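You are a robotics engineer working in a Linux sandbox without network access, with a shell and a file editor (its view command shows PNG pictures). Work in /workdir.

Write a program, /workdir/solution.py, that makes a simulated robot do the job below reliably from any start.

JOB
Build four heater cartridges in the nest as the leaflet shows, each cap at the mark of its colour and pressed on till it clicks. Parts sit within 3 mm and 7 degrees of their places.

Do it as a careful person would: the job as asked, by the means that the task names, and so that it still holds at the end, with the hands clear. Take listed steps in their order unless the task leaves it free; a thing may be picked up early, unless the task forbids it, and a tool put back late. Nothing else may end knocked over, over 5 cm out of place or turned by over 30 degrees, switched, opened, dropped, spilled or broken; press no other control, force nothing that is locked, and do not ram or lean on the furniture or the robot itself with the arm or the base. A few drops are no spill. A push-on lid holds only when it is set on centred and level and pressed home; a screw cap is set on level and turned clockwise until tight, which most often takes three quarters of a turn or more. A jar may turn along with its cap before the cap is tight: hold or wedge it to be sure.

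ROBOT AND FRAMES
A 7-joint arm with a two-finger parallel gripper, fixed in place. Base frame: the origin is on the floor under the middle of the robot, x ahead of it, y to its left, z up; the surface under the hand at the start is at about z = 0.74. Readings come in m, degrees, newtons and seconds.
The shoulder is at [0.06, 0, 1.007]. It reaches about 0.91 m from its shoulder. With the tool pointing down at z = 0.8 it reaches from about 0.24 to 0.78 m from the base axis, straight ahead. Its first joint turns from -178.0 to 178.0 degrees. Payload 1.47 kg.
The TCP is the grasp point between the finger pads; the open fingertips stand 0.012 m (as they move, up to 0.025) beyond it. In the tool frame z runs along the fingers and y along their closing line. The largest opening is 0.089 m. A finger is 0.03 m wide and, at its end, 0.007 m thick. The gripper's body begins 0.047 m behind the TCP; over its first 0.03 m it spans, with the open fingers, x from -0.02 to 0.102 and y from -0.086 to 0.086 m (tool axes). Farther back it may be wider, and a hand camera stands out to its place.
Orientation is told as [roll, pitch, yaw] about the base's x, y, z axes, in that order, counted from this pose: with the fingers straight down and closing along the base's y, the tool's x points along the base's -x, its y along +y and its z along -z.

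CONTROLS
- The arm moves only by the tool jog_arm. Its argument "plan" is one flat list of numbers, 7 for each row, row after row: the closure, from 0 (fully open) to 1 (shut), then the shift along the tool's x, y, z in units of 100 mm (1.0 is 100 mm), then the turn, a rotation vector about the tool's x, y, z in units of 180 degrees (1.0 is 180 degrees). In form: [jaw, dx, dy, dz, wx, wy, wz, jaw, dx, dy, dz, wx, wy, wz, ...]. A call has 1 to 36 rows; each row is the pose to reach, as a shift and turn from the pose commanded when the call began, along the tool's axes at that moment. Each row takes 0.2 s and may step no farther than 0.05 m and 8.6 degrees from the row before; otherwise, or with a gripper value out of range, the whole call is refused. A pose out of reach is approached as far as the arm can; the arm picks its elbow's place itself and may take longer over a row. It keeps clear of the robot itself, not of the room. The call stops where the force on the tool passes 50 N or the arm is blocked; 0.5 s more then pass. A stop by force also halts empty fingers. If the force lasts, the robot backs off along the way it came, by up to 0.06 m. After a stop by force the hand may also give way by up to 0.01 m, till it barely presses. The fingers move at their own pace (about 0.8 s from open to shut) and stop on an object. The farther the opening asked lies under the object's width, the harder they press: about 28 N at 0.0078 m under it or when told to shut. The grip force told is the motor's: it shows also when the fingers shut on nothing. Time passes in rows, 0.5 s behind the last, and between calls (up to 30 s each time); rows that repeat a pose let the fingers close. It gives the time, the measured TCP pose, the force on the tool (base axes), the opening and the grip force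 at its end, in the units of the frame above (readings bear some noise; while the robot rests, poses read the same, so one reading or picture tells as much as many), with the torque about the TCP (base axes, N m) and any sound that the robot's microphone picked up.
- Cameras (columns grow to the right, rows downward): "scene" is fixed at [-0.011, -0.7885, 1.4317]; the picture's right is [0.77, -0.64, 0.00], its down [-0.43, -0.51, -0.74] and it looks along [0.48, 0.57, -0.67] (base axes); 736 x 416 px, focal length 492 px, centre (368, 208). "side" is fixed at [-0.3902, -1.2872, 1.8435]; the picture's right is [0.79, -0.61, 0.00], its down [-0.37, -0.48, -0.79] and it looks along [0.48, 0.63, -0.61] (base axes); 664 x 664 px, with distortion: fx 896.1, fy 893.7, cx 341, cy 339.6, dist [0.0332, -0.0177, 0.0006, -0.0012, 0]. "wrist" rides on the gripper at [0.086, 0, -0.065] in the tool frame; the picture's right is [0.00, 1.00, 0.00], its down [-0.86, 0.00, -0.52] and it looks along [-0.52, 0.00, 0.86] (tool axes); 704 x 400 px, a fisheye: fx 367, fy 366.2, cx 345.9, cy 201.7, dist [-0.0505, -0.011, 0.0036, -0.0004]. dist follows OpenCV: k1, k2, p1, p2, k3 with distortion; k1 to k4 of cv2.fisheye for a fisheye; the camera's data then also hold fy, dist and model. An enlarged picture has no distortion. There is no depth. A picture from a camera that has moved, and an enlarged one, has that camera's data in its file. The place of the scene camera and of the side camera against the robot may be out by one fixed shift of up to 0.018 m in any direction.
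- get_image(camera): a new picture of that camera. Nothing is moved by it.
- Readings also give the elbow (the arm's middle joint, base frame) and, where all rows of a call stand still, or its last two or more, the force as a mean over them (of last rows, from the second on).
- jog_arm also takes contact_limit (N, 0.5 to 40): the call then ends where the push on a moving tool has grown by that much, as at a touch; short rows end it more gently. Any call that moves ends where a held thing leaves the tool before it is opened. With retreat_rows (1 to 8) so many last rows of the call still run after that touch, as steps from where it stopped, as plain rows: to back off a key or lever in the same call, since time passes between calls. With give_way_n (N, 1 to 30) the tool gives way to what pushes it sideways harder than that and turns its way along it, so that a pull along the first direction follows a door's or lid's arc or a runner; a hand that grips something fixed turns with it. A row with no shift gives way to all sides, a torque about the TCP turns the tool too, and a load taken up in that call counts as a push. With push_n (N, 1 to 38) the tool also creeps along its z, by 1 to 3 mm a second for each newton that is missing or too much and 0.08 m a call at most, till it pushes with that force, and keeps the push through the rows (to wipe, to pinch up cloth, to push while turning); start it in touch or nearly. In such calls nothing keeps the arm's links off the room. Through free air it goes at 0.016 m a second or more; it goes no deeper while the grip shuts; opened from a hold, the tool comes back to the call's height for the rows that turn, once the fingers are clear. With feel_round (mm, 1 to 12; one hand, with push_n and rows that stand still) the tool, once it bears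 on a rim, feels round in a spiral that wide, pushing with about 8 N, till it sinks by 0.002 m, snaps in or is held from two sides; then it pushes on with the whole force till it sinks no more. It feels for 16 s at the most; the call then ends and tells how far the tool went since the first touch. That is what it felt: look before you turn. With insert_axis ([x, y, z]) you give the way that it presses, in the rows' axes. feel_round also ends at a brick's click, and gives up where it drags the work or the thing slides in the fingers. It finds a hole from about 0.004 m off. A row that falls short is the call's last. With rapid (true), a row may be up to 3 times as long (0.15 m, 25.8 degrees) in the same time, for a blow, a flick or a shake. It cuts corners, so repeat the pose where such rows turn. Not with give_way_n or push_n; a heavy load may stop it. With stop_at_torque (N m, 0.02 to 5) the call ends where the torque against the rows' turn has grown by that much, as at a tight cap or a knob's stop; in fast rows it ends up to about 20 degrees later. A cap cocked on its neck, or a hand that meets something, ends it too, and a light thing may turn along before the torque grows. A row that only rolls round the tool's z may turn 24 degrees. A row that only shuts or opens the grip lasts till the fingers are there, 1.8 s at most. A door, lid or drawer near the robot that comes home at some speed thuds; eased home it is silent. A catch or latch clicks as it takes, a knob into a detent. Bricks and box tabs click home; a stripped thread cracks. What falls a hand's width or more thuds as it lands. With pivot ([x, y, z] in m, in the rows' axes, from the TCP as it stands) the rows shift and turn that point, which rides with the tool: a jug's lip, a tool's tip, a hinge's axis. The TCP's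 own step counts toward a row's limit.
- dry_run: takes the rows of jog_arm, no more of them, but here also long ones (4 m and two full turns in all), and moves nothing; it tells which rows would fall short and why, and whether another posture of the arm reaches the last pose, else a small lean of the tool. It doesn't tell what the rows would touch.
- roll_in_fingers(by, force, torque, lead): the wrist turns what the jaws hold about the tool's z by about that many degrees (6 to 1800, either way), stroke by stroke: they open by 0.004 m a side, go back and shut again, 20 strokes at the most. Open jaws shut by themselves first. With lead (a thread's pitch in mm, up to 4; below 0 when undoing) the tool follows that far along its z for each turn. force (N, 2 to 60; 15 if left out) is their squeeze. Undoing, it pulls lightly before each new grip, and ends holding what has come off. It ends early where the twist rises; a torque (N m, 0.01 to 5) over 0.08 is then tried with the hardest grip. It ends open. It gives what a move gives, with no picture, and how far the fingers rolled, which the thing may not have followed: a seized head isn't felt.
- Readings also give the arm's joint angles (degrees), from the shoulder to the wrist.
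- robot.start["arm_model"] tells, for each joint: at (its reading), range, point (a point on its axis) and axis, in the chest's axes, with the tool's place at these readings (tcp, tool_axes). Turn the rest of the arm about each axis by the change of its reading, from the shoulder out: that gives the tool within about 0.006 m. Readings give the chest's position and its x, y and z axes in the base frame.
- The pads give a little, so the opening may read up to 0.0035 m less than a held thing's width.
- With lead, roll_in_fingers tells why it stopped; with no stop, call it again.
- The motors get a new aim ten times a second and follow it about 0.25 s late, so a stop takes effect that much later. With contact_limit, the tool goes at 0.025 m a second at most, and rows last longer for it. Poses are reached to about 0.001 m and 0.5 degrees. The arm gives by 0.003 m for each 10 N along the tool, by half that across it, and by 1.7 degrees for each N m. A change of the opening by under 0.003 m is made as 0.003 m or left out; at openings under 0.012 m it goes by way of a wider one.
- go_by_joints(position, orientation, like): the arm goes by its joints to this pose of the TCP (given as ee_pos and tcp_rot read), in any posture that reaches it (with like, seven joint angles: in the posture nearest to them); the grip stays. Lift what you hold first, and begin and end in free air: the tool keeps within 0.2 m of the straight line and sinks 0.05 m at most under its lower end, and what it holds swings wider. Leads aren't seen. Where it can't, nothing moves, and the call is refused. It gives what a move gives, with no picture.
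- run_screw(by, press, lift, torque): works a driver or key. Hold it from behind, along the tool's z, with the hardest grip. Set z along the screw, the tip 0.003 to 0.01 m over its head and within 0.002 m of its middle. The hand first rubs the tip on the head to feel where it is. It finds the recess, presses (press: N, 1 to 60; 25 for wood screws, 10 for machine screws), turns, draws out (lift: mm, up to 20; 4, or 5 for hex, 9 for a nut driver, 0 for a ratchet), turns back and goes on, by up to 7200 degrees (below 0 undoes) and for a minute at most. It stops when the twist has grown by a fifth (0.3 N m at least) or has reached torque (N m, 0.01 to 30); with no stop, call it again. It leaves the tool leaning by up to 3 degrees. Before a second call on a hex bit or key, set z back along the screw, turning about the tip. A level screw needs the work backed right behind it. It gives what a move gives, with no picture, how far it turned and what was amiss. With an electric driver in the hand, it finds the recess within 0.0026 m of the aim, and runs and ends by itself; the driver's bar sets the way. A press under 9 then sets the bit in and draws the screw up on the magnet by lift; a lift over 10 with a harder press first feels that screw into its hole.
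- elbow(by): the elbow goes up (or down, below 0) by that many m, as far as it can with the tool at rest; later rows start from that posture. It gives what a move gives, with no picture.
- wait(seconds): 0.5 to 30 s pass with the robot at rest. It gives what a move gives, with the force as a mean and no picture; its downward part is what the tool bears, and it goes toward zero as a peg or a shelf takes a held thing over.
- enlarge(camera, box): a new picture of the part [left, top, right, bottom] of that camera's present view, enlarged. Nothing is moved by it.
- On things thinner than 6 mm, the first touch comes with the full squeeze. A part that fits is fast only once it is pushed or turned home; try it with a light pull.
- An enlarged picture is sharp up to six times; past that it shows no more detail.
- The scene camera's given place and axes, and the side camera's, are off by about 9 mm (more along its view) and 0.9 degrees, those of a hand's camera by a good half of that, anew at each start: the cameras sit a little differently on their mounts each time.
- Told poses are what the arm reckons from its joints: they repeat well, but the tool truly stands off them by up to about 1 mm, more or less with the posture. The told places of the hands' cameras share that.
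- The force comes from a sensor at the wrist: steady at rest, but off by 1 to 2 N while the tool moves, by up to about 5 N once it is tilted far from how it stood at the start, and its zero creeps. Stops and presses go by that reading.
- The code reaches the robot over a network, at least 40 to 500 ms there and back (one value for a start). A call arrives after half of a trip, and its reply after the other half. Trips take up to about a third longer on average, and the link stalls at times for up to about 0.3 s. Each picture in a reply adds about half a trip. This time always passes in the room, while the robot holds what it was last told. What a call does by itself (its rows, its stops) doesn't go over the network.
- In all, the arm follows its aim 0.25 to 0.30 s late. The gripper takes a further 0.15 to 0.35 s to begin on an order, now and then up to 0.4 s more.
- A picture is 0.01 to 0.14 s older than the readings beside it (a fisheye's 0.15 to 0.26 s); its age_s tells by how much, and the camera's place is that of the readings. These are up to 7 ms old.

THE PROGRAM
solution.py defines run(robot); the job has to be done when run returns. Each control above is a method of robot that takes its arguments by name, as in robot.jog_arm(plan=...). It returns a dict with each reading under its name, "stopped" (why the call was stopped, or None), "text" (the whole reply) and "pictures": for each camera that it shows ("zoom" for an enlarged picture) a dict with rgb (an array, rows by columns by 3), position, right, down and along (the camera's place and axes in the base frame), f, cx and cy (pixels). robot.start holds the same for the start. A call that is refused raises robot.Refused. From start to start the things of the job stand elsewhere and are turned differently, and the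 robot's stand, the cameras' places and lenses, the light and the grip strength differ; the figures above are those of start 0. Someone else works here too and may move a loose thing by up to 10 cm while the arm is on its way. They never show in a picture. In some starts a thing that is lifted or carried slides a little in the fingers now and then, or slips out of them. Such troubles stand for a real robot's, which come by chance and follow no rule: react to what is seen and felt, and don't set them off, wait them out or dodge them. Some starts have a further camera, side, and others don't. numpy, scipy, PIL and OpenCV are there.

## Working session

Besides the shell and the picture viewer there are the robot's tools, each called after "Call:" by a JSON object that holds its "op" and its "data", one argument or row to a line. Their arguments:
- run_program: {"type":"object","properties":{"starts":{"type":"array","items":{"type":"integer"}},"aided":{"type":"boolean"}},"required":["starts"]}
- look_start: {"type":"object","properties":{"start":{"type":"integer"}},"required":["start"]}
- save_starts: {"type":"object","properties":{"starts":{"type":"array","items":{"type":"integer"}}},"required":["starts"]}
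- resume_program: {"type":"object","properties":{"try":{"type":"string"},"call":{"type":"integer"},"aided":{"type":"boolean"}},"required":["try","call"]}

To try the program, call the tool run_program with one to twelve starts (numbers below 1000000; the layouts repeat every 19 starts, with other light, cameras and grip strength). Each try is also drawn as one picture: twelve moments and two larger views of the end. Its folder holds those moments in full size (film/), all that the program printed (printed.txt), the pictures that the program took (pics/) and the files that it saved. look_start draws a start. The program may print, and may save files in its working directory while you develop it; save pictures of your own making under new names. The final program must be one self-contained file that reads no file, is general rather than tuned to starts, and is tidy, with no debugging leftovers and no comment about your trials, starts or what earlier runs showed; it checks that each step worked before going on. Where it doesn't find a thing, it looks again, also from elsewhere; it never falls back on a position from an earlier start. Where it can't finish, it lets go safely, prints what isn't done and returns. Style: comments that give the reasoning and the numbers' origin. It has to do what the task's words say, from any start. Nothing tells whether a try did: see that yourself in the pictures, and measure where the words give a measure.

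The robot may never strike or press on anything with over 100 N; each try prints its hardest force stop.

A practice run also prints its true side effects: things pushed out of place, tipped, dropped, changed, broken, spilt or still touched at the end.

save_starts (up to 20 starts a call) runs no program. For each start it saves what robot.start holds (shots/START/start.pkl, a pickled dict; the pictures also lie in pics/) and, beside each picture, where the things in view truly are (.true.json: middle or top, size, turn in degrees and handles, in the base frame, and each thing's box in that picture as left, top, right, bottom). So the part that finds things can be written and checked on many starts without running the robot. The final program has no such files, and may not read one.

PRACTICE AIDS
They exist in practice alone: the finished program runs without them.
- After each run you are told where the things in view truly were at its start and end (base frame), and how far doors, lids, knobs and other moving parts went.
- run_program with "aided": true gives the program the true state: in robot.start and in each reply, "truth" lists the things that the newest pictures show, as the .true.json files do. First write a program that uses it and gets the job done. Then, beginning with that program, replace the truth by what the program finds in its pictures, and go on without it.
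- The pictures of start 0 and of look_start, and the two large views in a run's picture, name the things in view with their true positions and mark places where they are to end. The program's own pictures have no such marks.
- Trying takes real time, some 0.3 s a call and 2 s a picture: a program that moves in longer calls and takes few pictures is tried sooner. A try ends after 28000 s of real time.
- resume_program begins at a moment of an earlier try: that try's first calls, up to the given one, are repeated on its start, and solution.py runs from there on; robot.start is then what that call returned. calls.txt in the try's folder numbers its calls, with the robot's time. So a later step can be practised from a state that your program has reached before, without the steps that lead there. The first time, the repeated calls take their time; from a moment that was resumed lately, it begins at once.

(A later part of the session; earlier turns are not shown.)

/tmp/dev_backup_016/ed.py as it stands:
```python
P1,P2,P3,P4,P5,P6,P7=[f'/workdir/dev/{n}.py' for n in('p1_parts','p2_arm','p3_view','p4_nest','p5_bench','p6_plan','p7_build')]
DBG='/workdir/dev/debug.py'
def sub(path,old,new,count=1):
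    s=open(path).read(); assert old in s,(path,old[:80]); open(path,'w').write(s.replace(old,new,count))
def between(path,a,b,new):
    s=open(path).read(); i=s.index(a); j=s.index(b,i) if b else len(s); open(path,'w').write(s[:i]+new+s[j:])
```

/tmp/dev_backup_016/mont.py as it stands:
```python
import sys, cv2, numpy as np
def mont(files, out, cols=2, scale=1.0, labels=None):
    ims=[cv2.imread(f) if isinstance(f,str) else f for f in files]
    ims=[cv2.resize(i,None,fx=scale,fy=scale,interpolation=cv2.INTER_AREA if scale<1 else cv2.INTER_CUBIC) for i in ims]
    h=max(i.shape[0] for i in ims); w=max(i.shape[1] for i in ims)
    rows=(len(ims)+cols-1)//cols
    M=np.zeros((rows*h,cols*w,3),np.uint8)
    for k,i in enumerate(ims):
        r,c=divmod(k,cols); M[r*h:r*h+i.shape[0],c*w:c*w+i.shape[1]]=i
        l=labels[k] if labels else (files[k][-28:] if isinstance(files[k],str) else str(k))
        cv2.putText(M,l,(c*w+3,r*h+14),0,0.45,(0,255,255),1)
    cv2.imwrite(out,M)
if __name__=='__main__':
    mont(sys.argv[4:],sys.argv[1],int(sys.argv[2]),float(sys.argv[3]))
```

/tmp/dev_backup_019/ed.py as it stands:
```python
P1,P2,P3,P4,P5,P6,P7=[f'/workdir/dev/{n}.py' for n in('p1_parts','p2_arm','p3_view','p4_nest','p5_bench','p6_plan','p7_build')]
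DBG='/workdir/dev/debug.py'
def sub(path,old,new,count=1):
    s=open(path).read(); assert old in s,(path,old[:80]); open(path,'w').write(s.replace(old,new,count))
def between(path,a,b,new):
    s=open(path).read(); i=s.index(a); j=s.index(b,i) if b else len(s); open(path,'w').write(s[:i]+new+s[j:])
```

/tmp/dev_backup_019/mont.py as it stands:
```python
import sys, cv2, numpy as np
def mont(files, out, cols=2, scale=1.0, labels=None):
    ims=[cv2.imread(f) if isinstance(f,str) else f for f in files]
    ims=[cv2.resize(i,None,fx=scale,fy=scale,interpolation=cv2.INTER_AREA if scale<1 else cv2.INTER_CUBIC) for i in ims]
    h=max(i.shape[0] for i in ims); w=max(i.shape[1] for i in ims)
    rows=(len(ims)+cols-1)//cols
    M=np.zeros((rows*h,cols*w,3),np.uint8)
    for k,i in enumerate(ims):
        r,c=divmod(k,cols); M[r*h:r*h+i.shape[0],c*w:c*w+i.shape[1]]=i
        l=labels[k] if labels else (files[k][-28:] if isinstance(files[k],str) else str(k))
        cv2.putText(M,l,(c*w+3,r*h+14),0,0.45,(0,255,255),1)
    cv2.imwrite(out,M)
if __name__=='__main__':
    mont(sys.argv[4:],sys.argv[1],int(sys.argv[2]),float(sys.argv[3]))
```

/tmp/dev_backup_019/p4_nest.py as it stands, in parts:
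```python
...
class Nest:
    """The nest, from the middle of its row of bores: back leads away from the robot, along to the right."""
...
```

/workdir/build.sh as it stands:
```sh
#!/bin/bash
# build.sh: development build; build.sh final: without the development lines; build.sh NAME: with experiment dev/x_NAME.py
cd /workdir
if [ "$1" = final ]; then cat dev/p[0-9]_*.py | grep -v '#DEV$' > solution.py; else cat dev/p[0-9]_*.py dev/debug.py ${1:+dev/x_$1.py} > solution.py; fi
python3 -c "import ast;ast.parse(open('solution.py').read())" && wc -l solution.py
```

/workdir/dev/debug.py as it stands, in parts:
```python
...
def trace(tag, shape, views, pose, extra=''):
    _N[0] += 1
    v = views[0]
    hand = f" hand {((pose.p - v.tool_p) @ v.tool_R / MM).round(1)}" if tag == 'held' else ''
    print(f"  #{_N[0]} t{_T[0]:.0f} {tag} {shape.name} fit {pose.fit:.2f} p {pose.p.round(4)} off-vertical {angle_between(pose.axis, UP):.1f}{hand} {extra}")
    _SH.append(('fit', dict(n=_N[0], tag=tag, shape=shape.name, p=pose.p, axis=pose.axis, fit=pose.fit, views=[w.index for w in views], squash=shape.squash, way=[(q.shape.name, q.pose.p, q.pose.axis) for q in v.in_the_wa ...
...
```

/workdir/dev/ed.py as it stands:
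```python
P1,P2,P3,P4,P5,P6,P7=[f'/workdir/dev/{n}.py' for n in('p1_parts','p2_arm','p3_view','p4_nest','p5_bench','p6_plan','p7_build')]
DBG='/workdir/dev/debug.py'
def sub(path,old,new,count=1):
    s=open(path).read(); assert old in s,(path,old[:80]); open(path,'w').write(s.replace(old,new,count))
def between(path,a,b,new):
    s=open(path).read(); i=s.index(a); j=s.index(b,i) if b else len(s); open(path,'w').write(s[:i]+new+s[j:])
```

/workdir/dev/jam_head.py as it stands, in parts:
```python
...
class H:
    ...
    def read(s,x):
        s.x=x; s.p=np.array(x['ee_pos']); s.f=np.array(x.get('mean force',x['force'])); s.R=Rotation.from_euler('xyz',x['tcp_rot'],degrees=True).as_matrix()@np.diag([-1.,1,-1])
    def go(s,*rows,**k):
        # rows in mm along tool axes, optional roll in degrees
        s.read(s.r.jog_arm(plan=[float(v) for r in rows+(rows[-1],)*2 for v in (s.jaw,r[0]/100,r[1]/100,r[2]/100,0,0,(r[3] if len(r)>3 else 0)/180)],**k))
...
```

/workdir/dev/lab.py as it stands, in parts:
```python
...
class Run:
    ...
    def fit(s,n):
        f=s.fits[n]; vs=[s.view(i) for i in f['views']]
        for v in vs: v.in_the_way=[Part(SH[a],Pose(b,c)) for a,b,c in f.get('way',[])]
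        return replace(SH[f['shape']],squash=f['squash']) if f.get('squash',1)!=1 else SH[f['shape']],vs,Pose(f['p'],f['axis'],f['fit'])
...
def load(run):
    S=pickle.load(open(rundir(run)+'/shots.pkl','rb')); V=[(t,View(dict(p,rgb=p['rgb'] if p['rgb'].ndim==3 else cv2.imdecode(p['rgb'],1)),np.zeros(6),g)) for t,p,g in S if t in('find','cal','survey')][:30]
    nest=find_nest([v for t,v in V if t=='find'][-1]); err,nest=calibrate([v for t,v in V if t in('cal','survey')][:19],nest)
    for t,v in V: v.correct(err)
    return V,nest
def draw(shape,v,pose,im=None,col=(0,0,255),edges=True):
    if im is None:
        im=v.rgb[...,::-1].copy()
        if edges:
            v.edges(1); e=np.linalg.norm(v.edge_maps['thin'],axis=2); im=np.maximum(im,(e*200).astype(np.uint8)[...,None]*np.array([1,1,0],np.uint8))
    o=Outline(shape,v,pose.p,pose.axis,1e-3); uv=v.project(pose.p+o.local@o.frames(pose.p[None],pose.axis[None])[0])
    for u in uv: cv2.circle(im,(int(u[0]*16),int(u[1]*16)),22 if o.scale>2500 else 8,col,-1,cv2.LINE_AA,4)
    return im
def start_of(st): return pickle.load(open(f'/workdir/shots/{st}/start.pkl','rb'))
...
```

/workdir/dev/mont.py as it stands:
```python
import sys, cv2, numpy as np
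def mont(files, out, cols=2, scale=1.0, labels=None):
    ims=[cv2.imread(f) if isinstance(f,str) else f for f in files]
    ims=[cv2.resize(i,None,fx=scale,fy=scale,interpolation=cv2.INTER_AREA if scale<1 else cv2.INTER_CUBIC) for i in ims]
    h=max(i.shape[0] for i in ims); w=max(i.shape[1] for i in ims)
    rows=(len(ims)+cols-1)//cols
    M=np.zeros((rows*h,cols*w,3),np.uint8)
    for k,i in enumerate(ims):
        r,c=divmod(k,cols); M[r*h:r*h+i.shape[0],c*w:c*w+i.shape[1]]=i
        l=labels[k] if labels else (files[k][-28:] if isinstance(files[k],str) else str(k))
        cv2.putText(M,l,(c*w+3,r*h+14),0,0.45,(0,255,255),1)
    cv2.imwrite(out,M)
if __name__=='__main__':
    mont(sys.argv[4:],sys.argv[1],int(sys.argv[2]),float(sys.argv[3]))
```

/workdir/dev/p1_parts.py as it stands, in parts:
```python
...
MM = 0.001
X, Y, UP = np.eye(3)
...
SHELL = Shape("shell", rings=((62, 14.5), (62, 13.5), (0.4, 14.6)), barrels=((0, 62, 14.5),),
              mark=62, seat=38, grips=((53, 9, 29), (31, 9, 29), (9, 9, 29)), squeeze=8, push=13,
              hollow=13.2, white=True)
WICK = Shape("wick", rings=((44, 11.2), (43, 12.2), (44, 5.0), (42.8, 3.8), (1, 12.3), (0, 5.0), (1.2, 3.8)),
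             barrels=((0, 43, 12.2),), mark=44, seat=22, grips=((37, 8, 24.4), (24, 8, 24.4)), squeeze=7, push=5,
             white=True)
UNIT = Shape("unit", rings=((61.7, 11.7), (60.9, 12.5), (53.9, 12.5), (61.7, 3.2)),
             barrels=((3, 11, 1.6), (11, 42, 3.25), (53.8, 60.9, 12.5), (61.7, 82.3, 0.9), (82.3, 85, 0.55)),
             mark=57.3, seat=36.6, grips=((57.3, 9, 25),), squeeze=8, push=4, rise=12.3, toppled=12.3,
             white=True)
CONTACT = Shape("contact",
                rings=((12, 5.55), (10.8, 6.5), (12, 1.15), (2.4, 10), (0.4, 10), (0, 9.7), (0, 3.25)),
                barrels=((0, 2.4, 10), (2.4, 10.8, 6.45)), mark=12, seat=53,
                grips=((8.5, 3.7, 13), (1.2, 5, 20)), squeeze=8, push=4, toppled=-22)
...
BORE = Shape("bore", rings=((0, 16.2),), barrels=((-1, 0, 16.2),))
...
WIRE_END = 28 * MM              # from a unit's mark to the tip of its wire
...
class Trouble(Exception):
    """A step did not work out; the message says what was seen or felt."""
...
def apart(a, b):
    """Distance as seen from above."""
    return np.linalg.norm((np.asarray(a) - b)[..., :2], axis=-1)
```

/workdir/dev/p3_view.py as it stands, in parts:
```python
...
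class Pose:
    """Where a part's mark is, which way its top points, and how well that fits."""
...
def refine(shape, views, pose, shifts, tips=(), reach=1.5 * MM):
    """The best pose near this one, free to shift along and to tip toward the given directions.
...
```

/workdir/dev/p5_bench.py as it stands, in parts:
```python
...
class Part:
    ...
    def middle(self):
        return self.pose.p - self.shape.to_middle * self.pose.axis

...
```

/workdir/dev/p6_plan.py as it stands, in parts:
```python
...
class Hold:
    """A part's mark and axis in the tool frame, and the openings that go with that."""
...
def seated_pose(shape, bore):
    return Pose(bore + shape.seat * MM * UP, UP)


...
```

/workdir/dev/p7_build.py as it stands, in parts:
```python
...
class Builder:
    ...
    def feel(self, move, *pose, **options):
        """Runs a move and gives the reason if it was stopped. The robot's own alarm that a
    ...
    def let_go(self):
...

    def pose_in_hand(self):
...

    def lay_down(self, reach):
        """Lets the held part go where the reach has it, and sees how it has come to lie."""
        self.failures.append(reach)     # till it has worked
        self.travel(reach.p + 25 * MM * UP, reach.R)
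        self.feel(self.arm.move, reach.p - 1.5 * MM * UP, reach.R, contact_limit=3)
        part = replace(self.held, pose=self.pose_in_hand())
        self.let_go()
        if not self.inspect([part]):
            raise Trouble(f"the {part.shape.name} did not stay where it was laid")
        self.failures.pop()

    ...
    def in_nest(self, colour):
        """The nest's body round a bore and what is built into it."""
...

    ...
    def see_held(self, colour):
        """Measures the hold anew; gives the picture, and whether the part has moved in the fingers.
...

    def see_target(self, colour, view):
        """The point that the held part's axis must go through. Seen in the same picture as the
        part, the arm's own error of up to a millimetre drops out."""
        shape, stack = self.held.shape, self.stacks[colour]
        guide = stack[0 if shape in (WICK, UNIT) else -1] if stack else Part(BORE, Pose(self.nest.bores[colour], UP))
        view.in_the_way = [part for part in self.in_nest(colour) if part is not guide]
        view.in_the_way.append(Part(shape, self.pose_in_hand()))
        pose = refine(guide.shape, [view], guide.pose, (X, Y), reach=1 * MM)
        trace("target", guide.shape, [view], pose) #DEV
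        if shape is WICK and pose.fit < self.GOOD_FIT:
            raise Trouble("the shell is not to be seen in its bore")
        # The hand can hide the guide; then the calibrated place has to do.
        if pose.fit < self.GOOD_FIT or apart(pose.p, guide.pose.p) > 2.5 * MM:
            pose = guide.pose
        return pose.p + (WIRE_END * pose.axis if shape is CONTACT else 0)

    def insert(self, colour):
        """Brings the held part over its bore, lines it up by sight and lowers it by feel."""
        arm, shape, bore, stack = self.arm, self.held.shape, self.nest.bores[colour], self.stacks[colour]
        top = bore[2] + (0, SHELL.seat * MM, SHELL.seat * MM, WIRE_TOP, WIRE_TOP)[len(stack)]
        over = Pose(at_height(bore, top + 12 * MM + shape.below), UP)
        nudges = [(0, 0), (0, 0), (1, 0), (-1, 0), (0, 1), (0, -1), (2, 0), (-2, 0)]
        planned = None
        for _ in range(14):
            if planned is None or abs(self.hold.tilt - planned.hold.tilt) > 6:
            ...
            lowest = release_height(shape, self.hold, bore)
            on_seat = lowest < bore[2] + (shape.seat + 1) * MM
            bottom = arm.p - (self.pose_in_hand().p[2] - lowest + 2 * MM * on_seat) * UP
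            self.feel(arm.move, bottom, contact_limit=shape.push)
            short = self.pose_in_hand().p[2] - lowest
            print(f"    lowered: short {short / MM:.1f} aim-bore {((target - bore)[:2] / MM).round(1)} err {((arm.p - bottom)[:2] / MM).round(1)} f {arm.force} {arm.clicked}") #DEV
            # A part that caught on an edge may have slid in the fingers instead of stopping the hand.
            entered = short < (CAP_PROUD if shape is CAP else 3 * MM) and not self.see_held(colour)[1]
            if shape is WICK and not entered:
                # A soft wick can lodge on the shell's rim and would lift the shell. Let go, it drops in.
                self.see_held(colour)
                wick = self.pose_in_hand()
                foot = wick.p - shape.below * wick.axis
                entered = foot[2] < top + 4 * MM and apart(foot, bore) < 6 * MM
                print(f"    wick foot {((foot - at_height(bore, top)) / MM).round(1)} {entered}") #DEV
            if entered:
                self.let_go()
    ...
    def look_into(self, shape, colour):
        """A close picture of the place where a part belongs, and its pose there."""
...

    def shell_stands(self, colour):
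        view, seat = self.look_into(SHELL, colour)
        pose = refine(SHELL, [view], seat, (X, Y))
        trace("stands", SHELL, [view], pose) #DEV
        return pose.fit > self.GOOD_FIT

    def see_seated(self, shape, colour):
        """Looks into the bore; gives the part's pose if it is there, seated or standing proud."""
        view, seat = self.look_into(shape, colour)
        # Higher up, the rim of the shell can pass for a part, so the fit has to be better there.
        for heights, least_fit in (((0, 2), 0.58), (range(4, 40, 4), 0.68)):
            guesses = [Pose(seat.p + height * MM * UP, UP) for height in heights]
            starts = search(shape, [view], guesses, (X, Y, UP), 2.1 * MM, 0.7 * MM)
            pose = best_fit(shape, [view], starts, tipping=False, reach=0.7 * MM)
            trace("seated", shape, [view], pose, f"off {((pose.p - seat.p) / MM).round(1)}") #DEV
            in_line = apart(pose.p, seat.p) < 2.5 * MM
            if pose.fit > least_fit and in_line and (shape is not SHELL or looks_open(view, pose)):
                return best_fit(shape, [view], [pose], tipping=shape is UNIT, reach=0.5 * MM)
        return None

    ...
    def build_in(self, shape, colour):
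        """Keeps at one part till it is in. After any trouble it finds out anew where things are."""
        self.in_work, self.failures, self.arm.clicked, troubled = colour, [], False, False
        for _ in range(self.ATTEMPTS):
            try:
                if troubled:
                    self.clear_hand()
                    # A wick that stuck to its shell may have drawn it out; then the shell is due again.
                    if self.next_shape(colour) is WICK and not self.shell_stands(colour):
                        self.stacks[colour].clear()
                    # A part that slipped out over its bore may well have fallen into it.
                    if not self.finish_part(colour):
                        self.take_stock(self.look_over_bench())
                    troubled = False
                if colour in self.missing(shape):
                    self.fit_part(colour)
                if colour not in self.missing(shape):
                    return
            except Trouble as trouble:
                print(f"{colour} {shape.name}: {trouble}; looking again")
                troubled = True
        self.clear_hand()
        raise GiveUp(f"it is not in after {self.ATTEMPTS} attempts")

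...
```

```bash
cd /workdir && cat > /tmp/t.py <<'EOF'
exec(open('dev/lab.py').read())
for run,ns in (('035_start2',(29,53,62)),('036_start2',(39,56)),('036_start21',(50,)),('036_start11',(49,78))):
    R=Run(run); out=[]
    for n in ns:
        sh,vs,pose=R.fit(n); v=vs[0]; blk=v.in_the_way[0]; v.in_the_way=[blk]
        out.append((n,round(refine(SHELL,vs,seated_pose(SHELL,blk.pose.p),(X,Y)).fit,2),round(refine(BORE,vs,blk.pose,(X,Y),reach=1*MM).fit,2)))
    print(run,out)
R=Run('036_start11'); A=[draw(*[R.fit(n)[0],R.fit(n)[1][0],R.fit(n)[2]],edges=False) for n in (46,49,78)]
R=Run('036_start2'); A+=[draw(*[R.fit(n)[0],R.fit(n)[1][0],R.fit(n)[2]],edges=False) for n in (36,39,56)]
os.remove('/tmp/a.png'); mont(A,'/tmp/a.png',3,0.5)
EOF
python3 /tmp/t.py
```

```text
035_start2 [(29, 0.94, 0.45), (53, 0.26, 0.95), (62, 0.34, 0.45)]
036_start2 [(39, 0.62, 0.55), (56, 0.51, 0.55)]
036_start21 [(50, 0.55, 0.53)]
036_start11 [(49, 0.25, 0.16), (78, 0.88, 0.55)]
```

View /tmp/a.png

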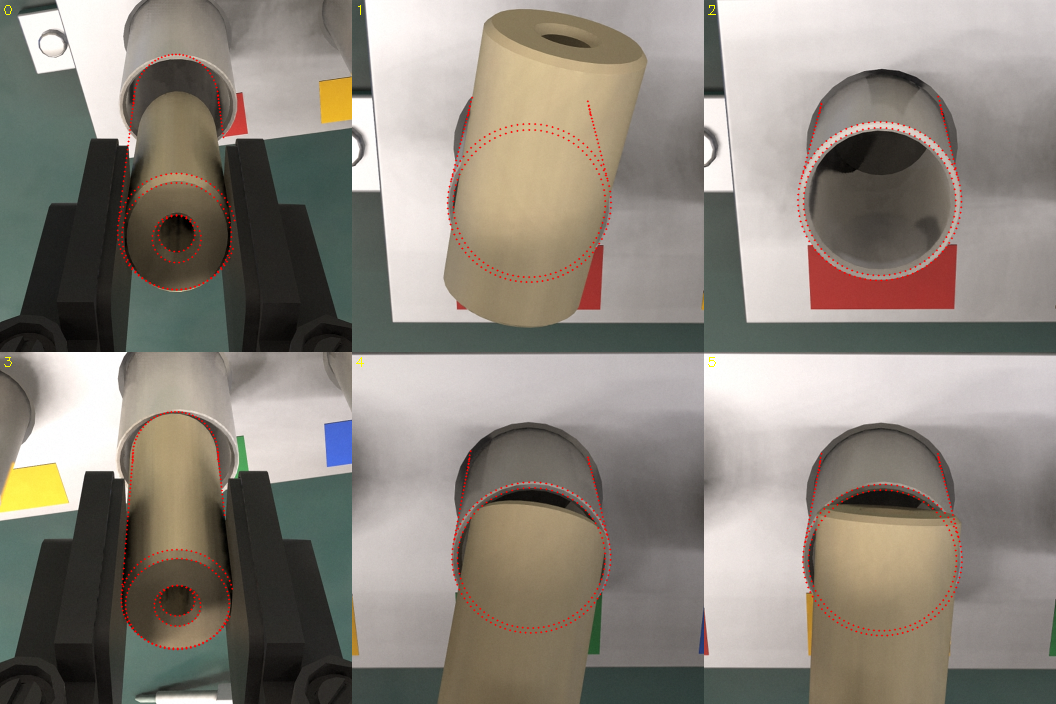

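```bash
cd /workdir && cat > /tmp/e.py <<'EOF'
exec(open('dev/ed.py').read())
between(P7,'    def see_target(self','    def insert(self','''    def guide(self, colour):
        """What the held part goes into or onto: the bore, the shell, the unit's wire or the contact."""
        stack = self.stacks[colour]
        if not stack:
            return Part(BORE, Pose(self.nest.bores[colour], UP))
        return stack[0 if self.held.shape in (WICK, UNIT) else -1]

    def see_guide(self, colour, view):
        """The guide's pose, if it shows in its place. Seen in the same picture as the held
        part, the arm's own error of up to a millimetre drops out."""
        guide = self.guide(colour)
        view.in_the_way = [part for part in self.in_nest(colour) if part is not guide]
        view.in_the_way.append(Part(self.held.shape, self.pose_in_hand()))
        pose = refine(guide.shape, [view], guide.pose, (X, Y), reach=1 * MM)
        trace("target", guide.shape, [view], pose) #DEV
        return pose if pose.fit > self.GOOD_FIT and apart(pose.p, guide.pose.p) < 2.5 * MM else None

    def see_target(self, colour, view):
        """The point that the held part's axis must go through."""
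        shape, pose = self.held.shape, self.see_guide(colour, view)
        if shape is WICK and not pose:
            raise Trouble("the shell is not to be seen in its bore")
        # With other parts the hand can hide the guide; then its calibrated place has to do.
        pose = pose or self.guide(colour).pose
        return pose.p + (WIRE_END * pose.axis if shape is CONTACT else 0)

    def wick_has_lodged(self, colour):
        """A soft wick can stick in the shell's mouth and would draw the shell out. A short
        lift shows that. Both are then set back, and once let go the wick drops in."""
        stopped_at = self.arm.p
        self.go(self.arm.move, stopped_at + 8 * MM * UP)
        if self.see_guide(colour, self.see_held(colour)[0]):
            return False
        self.feel(self.arm.move, stopped_at, contact_limit=WICK.push)
        print("    lodged") #DEV
        return True

''')
between(P7,'            if shape is WICK and not entered:','                self.let_go()\n                return\n            self.go(arm.move, p, R)','''            if entered or (shape is WICK and self.wick_has_lodged(colour)):
''')
between(P7,'    def shell_stands(self','    def see_seated(self','''    def is_empty(self, colour):
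        """Whether the bore's mouth shows all round; a shell hides about half of it."""
        view, _ = self.look_into(SHELL, colour)
        pose = refine(BORE, [view], Pose(self.nest.bores[colour], UP), (X, Y))
        trace("empty", BORE, [view], pose) #DEV
        return pose.fit > 0.75

''')
sub(P7,'is WICK and not self.shell_stands(colour)','is WICK and self.is_empty(colour)')
EOF
python3 /tmp/e.py; ./build.sh; cat dev/jam_head.py; grep -n "" runs/035_start2/calls.txt | awk '{print}' | sed -n '1,3p'; grep -E " (39[6-9]|40[0-3])\.[0-9]" runs/035_start2/calls.txt | cut -c1-120; grep -E " (34[4-9]|35[0-1])\.[0-9]" runs/020_start54/calls.txt | cut -c1-120;  grep -E " (101[0-6])\.[0-9]" runs/030_start16/calls.txt | cut -c1-120
```

```text
2071 solution.py
import numpy as np
from scipy.spatial.transform import Rotation
class H:
    def __init__(s,robot,jaw):
        s.r=robot; s.jaw=jaw; s.read(robot.wait(seconds=0.5)); s.p0=s.p.copy(); s.f0=s.f.copy()
    def read(s,x):
        s.x=x; s.p=np.array(x['ee_pos']); s.f=np.array(x.get('mean force',x['force'])); s.R=Rotation.from_euler('xyz',x['tcp_rot'],degrees=True).as_matrix()@np.diag([-1.,1,-1])
    def go(s,*rows,**k):
        # rows in mm along tool axes, optional roll in degrees
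        s.read(s.r.jog_arm(plan=[float(v) for r in rows+(rows[-1],)*2 for v in (s.jaw,r[0]/100,r[1]/100,r[2]/100,0,0,(r[3] if len(r)>3 else 0)/180)],**k))
    def say(s,tag):
        print(tag,'d',((s.p-s.p0)@s.R*1e3).round(1).tolist(),'f',((s.f-s.f0)@s.R).round(1).tolist(),'gap',round(s.x['finger_gap']*1e3,1),s.x['grasp_force'],(s.x['stopped'] or '')[:40])
    def truth(s):
        t=s.r.get_image(camera='wrist')['truth']
        print('  truth',[(x['name'][6:],x['centre'],x['tilt']) for x in t if np.hypot(*(np.array(x['centre'])-s.p0)[:2])<0.03])
    def at(s): return (s.p-s.p0)@s.R*1e3
    def to(s,x,y,z,**k):
        d=np.array([x,y,z])-s.at(); s.go(tuple(d),**k)
    def state(s):
        t=s.r.get_image(camera='wrist')['truth']
        near=[x for x in t if np.hypot(*(np.array(x['centre'])-s.p0)[:2])<0.025]
        sh=[x for x in near if 'shell' in x['name']][0]; w=[x for x in near if 'wick' in x['name']][0]
        d=(np.array(w['centre'])-sh['centre'])@s.R*1e3
        return round((sh['centre'][2]-0.777)*1e3), round(d[2]+53), w['tilt'], d[:2].round().tolist()
1:1 1.1 s wait
2:2 1.3 s get_image
3:3 5.1 s go_by_joints
283 396.6 s jog_arm
284 397.8 s wait
285 397.9 s enlarge
286 399.5 s jog_arm
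287 401.1 s jog_arm
288 402.2 s wait
289 402.4 s enlarge
244 344.7 s jog_arm
245 345.9 s wait
246 346.1 s enlarge
247 347.6 s jog_arm
248 349.2 s jog_arm
249 350.3 s jog_arm
250 351.9 s jog_arm
634 1010.7 s wait
635 1010.9 s enlarge
636 1012.6 s jog_arm
637 1014.0 s jog_arm
638 1015.2 s jog_arm
639 1016.7 s jog_arm
```

```bash
cd /workdir && cat > dev/mk_resume.py <<'EOF'
# mk_resume.py RUN FIT COLOUR: writes dev/x_resume.py, which rebuilds a builder that holds the part of that 'held' fit
exec(open('dev/lab.py').read())
run,n,colour=sys.argv[1],int(sys.argv[2]),sys.argv[3]
V,nest=load(run); R=Run(run); sh,vs,pose=R.fit(n); v=vs[0]; st=start_of(int(run.split('start')[1])%19)
state=dict(middle=nest.middle.tolist(),back=nest.back.tolist(),colours=list(nest.bores),err=R.err.tolist(),
  hp=((pose.p-v.tool_p)@v.tool_R).tolist(),ha=(pose.axis@v.tool_R).tolist(),colour=colour,
  model=json.loads(json.dumps({k:st[k] for k in ('arm_model','chest axes','chest position')},default=lambda a:a.tolist())))
open('dev/x_resume.py','w').write(f'''
S = {state!r}
def _run(robot):
    r = robot.wait(seconds=0.5); r.update(S['model']); robot.start = r
    b = Builder(robot); b.arm.opening = 17.4 * MM; b.eyes.mount_error = np.array(S['err'])
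    b.nest = Nest(np.array(S['middle']), np.array(S['back']), S['colours'])
    b.stacks = {{c: [Part(SHELL, seated_pose(SHELL, p))] for c, p in b.nest.bores.items()}}
    b.hold = Hold(np.array(S['hp']), np.array(S['ha']), 24.4 * MM, 36 * MM); b.held = Part(WICK, b.pose_in_hand())
    def say():
        t = robot.get_image(camera='wrist')['truth']
        print('looking again', [(x['name'][6:], np.round(x['centre'], 3).tolist(), x['tilt']) for x in t if apart(x['centre'], b.nest.bores[S['colour']]) < 0.025])
    b.see_held(S['colour'])
    if b.wick_has_lodged(S['colour']): say(); b.let_go()
    say()
''')
EOF
python3 dev/mk_resume.py 035_start2 44 red && ./build.sh resume
```

```text
2085 solution.py
```

Call:
{"op": "resume_program", "data": {
  "try": "035_start2",
  "call": 287,
  "aided": true
}}

```text
start 2: the program ran to its end; ended at 414 s after 13 calls; force stops 0; side effects: none; picture: runs/037_start2/film.png
truly, at the start (base frame, m): large shell middle [0.517, 0.352, 0.775], turned -62.0 degrees; large wick middle [0.45, 0.315, 0.766], turned -62.0 degrees; large unit middle [0.316, -0.1, 0.75], turned 9.0 degrees; brass contact middle [0.37, -0.336, 0.75], turned -101.0 degrees; large shell middle [0.545, 0.306, 0.775], turned -62.0 degrees; large wick middle [0.472, 0.266, 0.766], turned -62.0 degrees; large unit middle [0.596, -0.097, 0.75], turned -145.0 degrees; brass contact middle [0.352, -0.387, 0.75], turned -101.0 degrees; large shell middle [0.565, 0.255, 0.775], turned -62.0 degrees; large wick middle [0.496, 0.218, 0.766], turned -62.0 degrees; large unit middle [0.599, -0.196, 0.75], turned 60.0 degrees; brass contact middle [0.346, -0.441, 0.75], turned -101.0 degrees; large shell middle [0.596, 0.211, 0.775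], turned -62.0 degrees; large wick middle [0.527, 0.173, 0.766], turned -62.0 degrees; large unit middle [0.661, -0.462, 0.75], turned -159.0 degrees; brass contact middle [0.337, -0.494, 0.75], turned -101.0 degrees
truly, at the end (base frame, m): large shell middle [0.493, -0.051, 0.777], turned -112.0 degrees; large wick middle [0.493, -0.05, 0.77], turned -118.0 degrees; large unit middle [0.316, -0.1, 0.75], turned 9.0 degrees; brass contact middle [0.37, -0.336, 0.75], turned -101.0 degrees; large shell middle [0.493, 0.007, 0.777], turned -91.0 degrees; large wick middle [0.493, 0.008, 0.77], turned -94.0 degrees; large unit middle [0.596, -0.097, 0.75], turned -145.0 degrees; brass contact middle [0.352, -0.387, 0.75], turned -101.0 degrees; large shell middle [0.493, -0.167, 0.777], turned -110.0 degrees; large wick middle [0.494, -0.109, 0.77], turned -109.0 degrees; large unit middle [0.599, -0.196, 0.75], turned 60.0 degrees; brass contact middle [0.346, -0.441, 0.75], turned -101.0 degrees; large shell middle [0.493, -0.109, 0.777], turned -92.0 degrees; large wick middle [0.493, -0.167, 0.77], turned -94.0 degrees; large unit middle [0.661, -0.462, 0.75], turned -159.0 degrees; brass contact middle [0.337, -0.494, 0.75], turned -101.0 degrees
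2 looking again [('shell', [0.493, 0.007, 0.78], 1), ('wick', [0.495, 0.007, 0.831], 3)]
looking again [('shell', [0.493, 0.007, 0.777], 0), ('wick', [0.493, 0.008, 0.77], 0)] [19s cpu 2s 169 MB]
```

```bash
cd /workdir && cat runs/037*/log.txt | cut -c1-200; sed -n '/^wick/p' runs/020_start54/log.txt | head -3 | cut -c1-40; grep -n "^wick" runs/030_start16/log.txt | tail -4 | cut -c1-40
```

```text
  #1 t405 held wick fit 0.83 p [0.496  0.0067 0.8537] off-vertical 2.7 hand [-0.9 -0.1  7.2] 
  #2 t408 held wick fit 0.81 p [0.4957 0.0066 0.8616] off-vertical 2.3 hand [-1.  -0.   7.2] 
  #3 t408 target shell fit 0.55 p [0.4889 0.0059 0.8077] off-vertical 0.0 
    lodged
looking again [('shell', [0.493, 0.007, 0.78], 1), ('wick', [0.495, 0.007, 0.831], 3)]
looking again [('shell', [0.493, 0.007, 0.777], 0), ('wick', [0.493, 0.008, 0.77], 0)]
wick blue: at [0.3403 0.4785 0.7877] [0.
wick green: at [0.2864 0.4866 0.7877] [0
wick yellow: at [0.235  0.5032 0.7877] [
180:wick red: at [0.4249 0.2095 0.7845] 
194:wick red: at [0.4248 0.2098 0.7844] 
201:wick red: at [0.4249 0.2093 0.7846] 
208:wick red: at [0.4247 0.2095 0.7838] 
```

```bash
cd /workdir && grep -B4 "#36 " runs/020_start54/log.txt | head -2 | cut -c1-60; python3 dev/mk_resume.py 020_start54 36 yellow && ./build.sh resume
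```

```text
  #34 t326 seated wick fit 0.82 p [0.5326 0.3079 0.7928] off
wick yellow: at [0.235  0.5032 0.7877] [0. 0. 1.] fit 0.72 t
2085 solution.py
```

Call:
{"op": "resume_program", "data": {
  "try": "020_start54",
  "call": 248,
  "aided": true
}}

```text
start 54: the program ran to its end; ended at 362 s after 13 calls; force stops 0; side effects: none; picture: runs/038_start54/film.png
truly, at the start (base frame, m): large shell middle [0.205, 0.595, 0.775], turned -16.0 degrees; large wick middle [0.184, 0.521, 0.766], turned -16.0 degrees; large unit middle [0.555, 0.365, 0.75], turned -158.0 degrees; brass contact middle [0.595, 0.063, 0.75], turned -41.0 degrees; large shell middle [0.258, 0.583, 0.775], turned -16.0 degrees; large wick middle [0.235, 0.503, 0.766], turned -16.0 degrees; large unit middle [0.51, 0.165, 0.75], turned 122.0 degrees; brass contact middle [0.631, 0.023, 0.75], turned -41.0 degrees; large shell middle [0.308, 0.562, 0.775], turned -16.0 degrees; large wick middle [0.287, 0.486, 0.766], turned -16.0 degrees; large unit middle [0.824, 0.273, 0.75], turned -86.0 degrees; brass contact middle [0.675, -0.009, 0.75], turned -41.0 degrees; large shell middle [0.362, 0.553, 0.775], turned -16.0 degrees; large wick middle [0.34, 0.478, 0.766], turned -16.0 degrees; large unit middle [0.67, 0.298, 0.75], turned -159.0 degrees; brass contact middle [0.717, -0.043, 0.75], turned -41.0 degrees
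truly, at the end (base frame, m): large shell middle [0.449, 0.389, 0.777], turned -56.0 degrees; large wick middle [0.184, 0.521, 0.766], turned -16.0 degrees; large unit middle [0.555, 0.365, 0.75], turned -158.0 degrees; brass contact middle [0.595, 0.063, 0.75], turned -41.0 degrees; large shell middle [0.491, 0.348, 0.777], turned -42.0 degrees; large wick middle [0.49, 0.348, 0.77], turned -42.0 degrees; large unit middle [0.51, 0.165, 0.75], turned 122.0 degrees; brass contact middle [0.631, 0.023, 0.75], turned -41.0 degrees; large shell middle [0.531, 0.307, 0.777], turned -55.0 degrees; large wick middle [0.532, 0.307, 0.77], turned -55.0 degrees; large unit middle [0.824, 0.273, 0.75], turned -86.0 degrees; brass contact middle [0.675, -0.009, 0.75], turned -41.0 degrees; large shell middle [0.573, 0.266, 0.777], turned -46.0 degrees; large wick middle [0.573, 0.266, 0.77], turned -34.0 degrees; large unit middle [0.67, 0.298, 0.75], turned -159.0 degrees; brass contact middle [0.717, -0.043, 0.75], turned -41.0 degrees
2 looking again [('shell', [0.491, 0.348, 0.779], 0), ('wick', [0.49, 0.348, 0.829], 1)]
looking again [('shell', [0.491, 0.348, 0.777], 0), ('wick', [0.49, 0.348, 0.77], 0)] [20s cpu 2s 169 MB]
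```

```bash
cd /workdir && cat runs/038*/log.txt | cut -c1-200
```

```text
  #1 t353 held wick fit 0.76 p [0.492  0.35   0.8523] off-vertical 0.1 hand [1.6 0.1 7.1] 
  #2 t356 held wick fit 0.76 p [0.4916 0.3495 0.8601] off-vertical 0.1 hand [1.4 0.3 7.2] 
  #3 t356 target shell fit 0.57 p [0.4848 0.3453 0.8077] off-vertical 0.0 
    lodged
looking again [('shell', [0.491, 0.348, 0.779], 0), ('wick', [0.49, 0.348, 0.829], 1)]
looking again [('shell', [0.491, 0.348, 0.777], 0), ('wick', [0.49, 0.348, 0.77], 0)]
```

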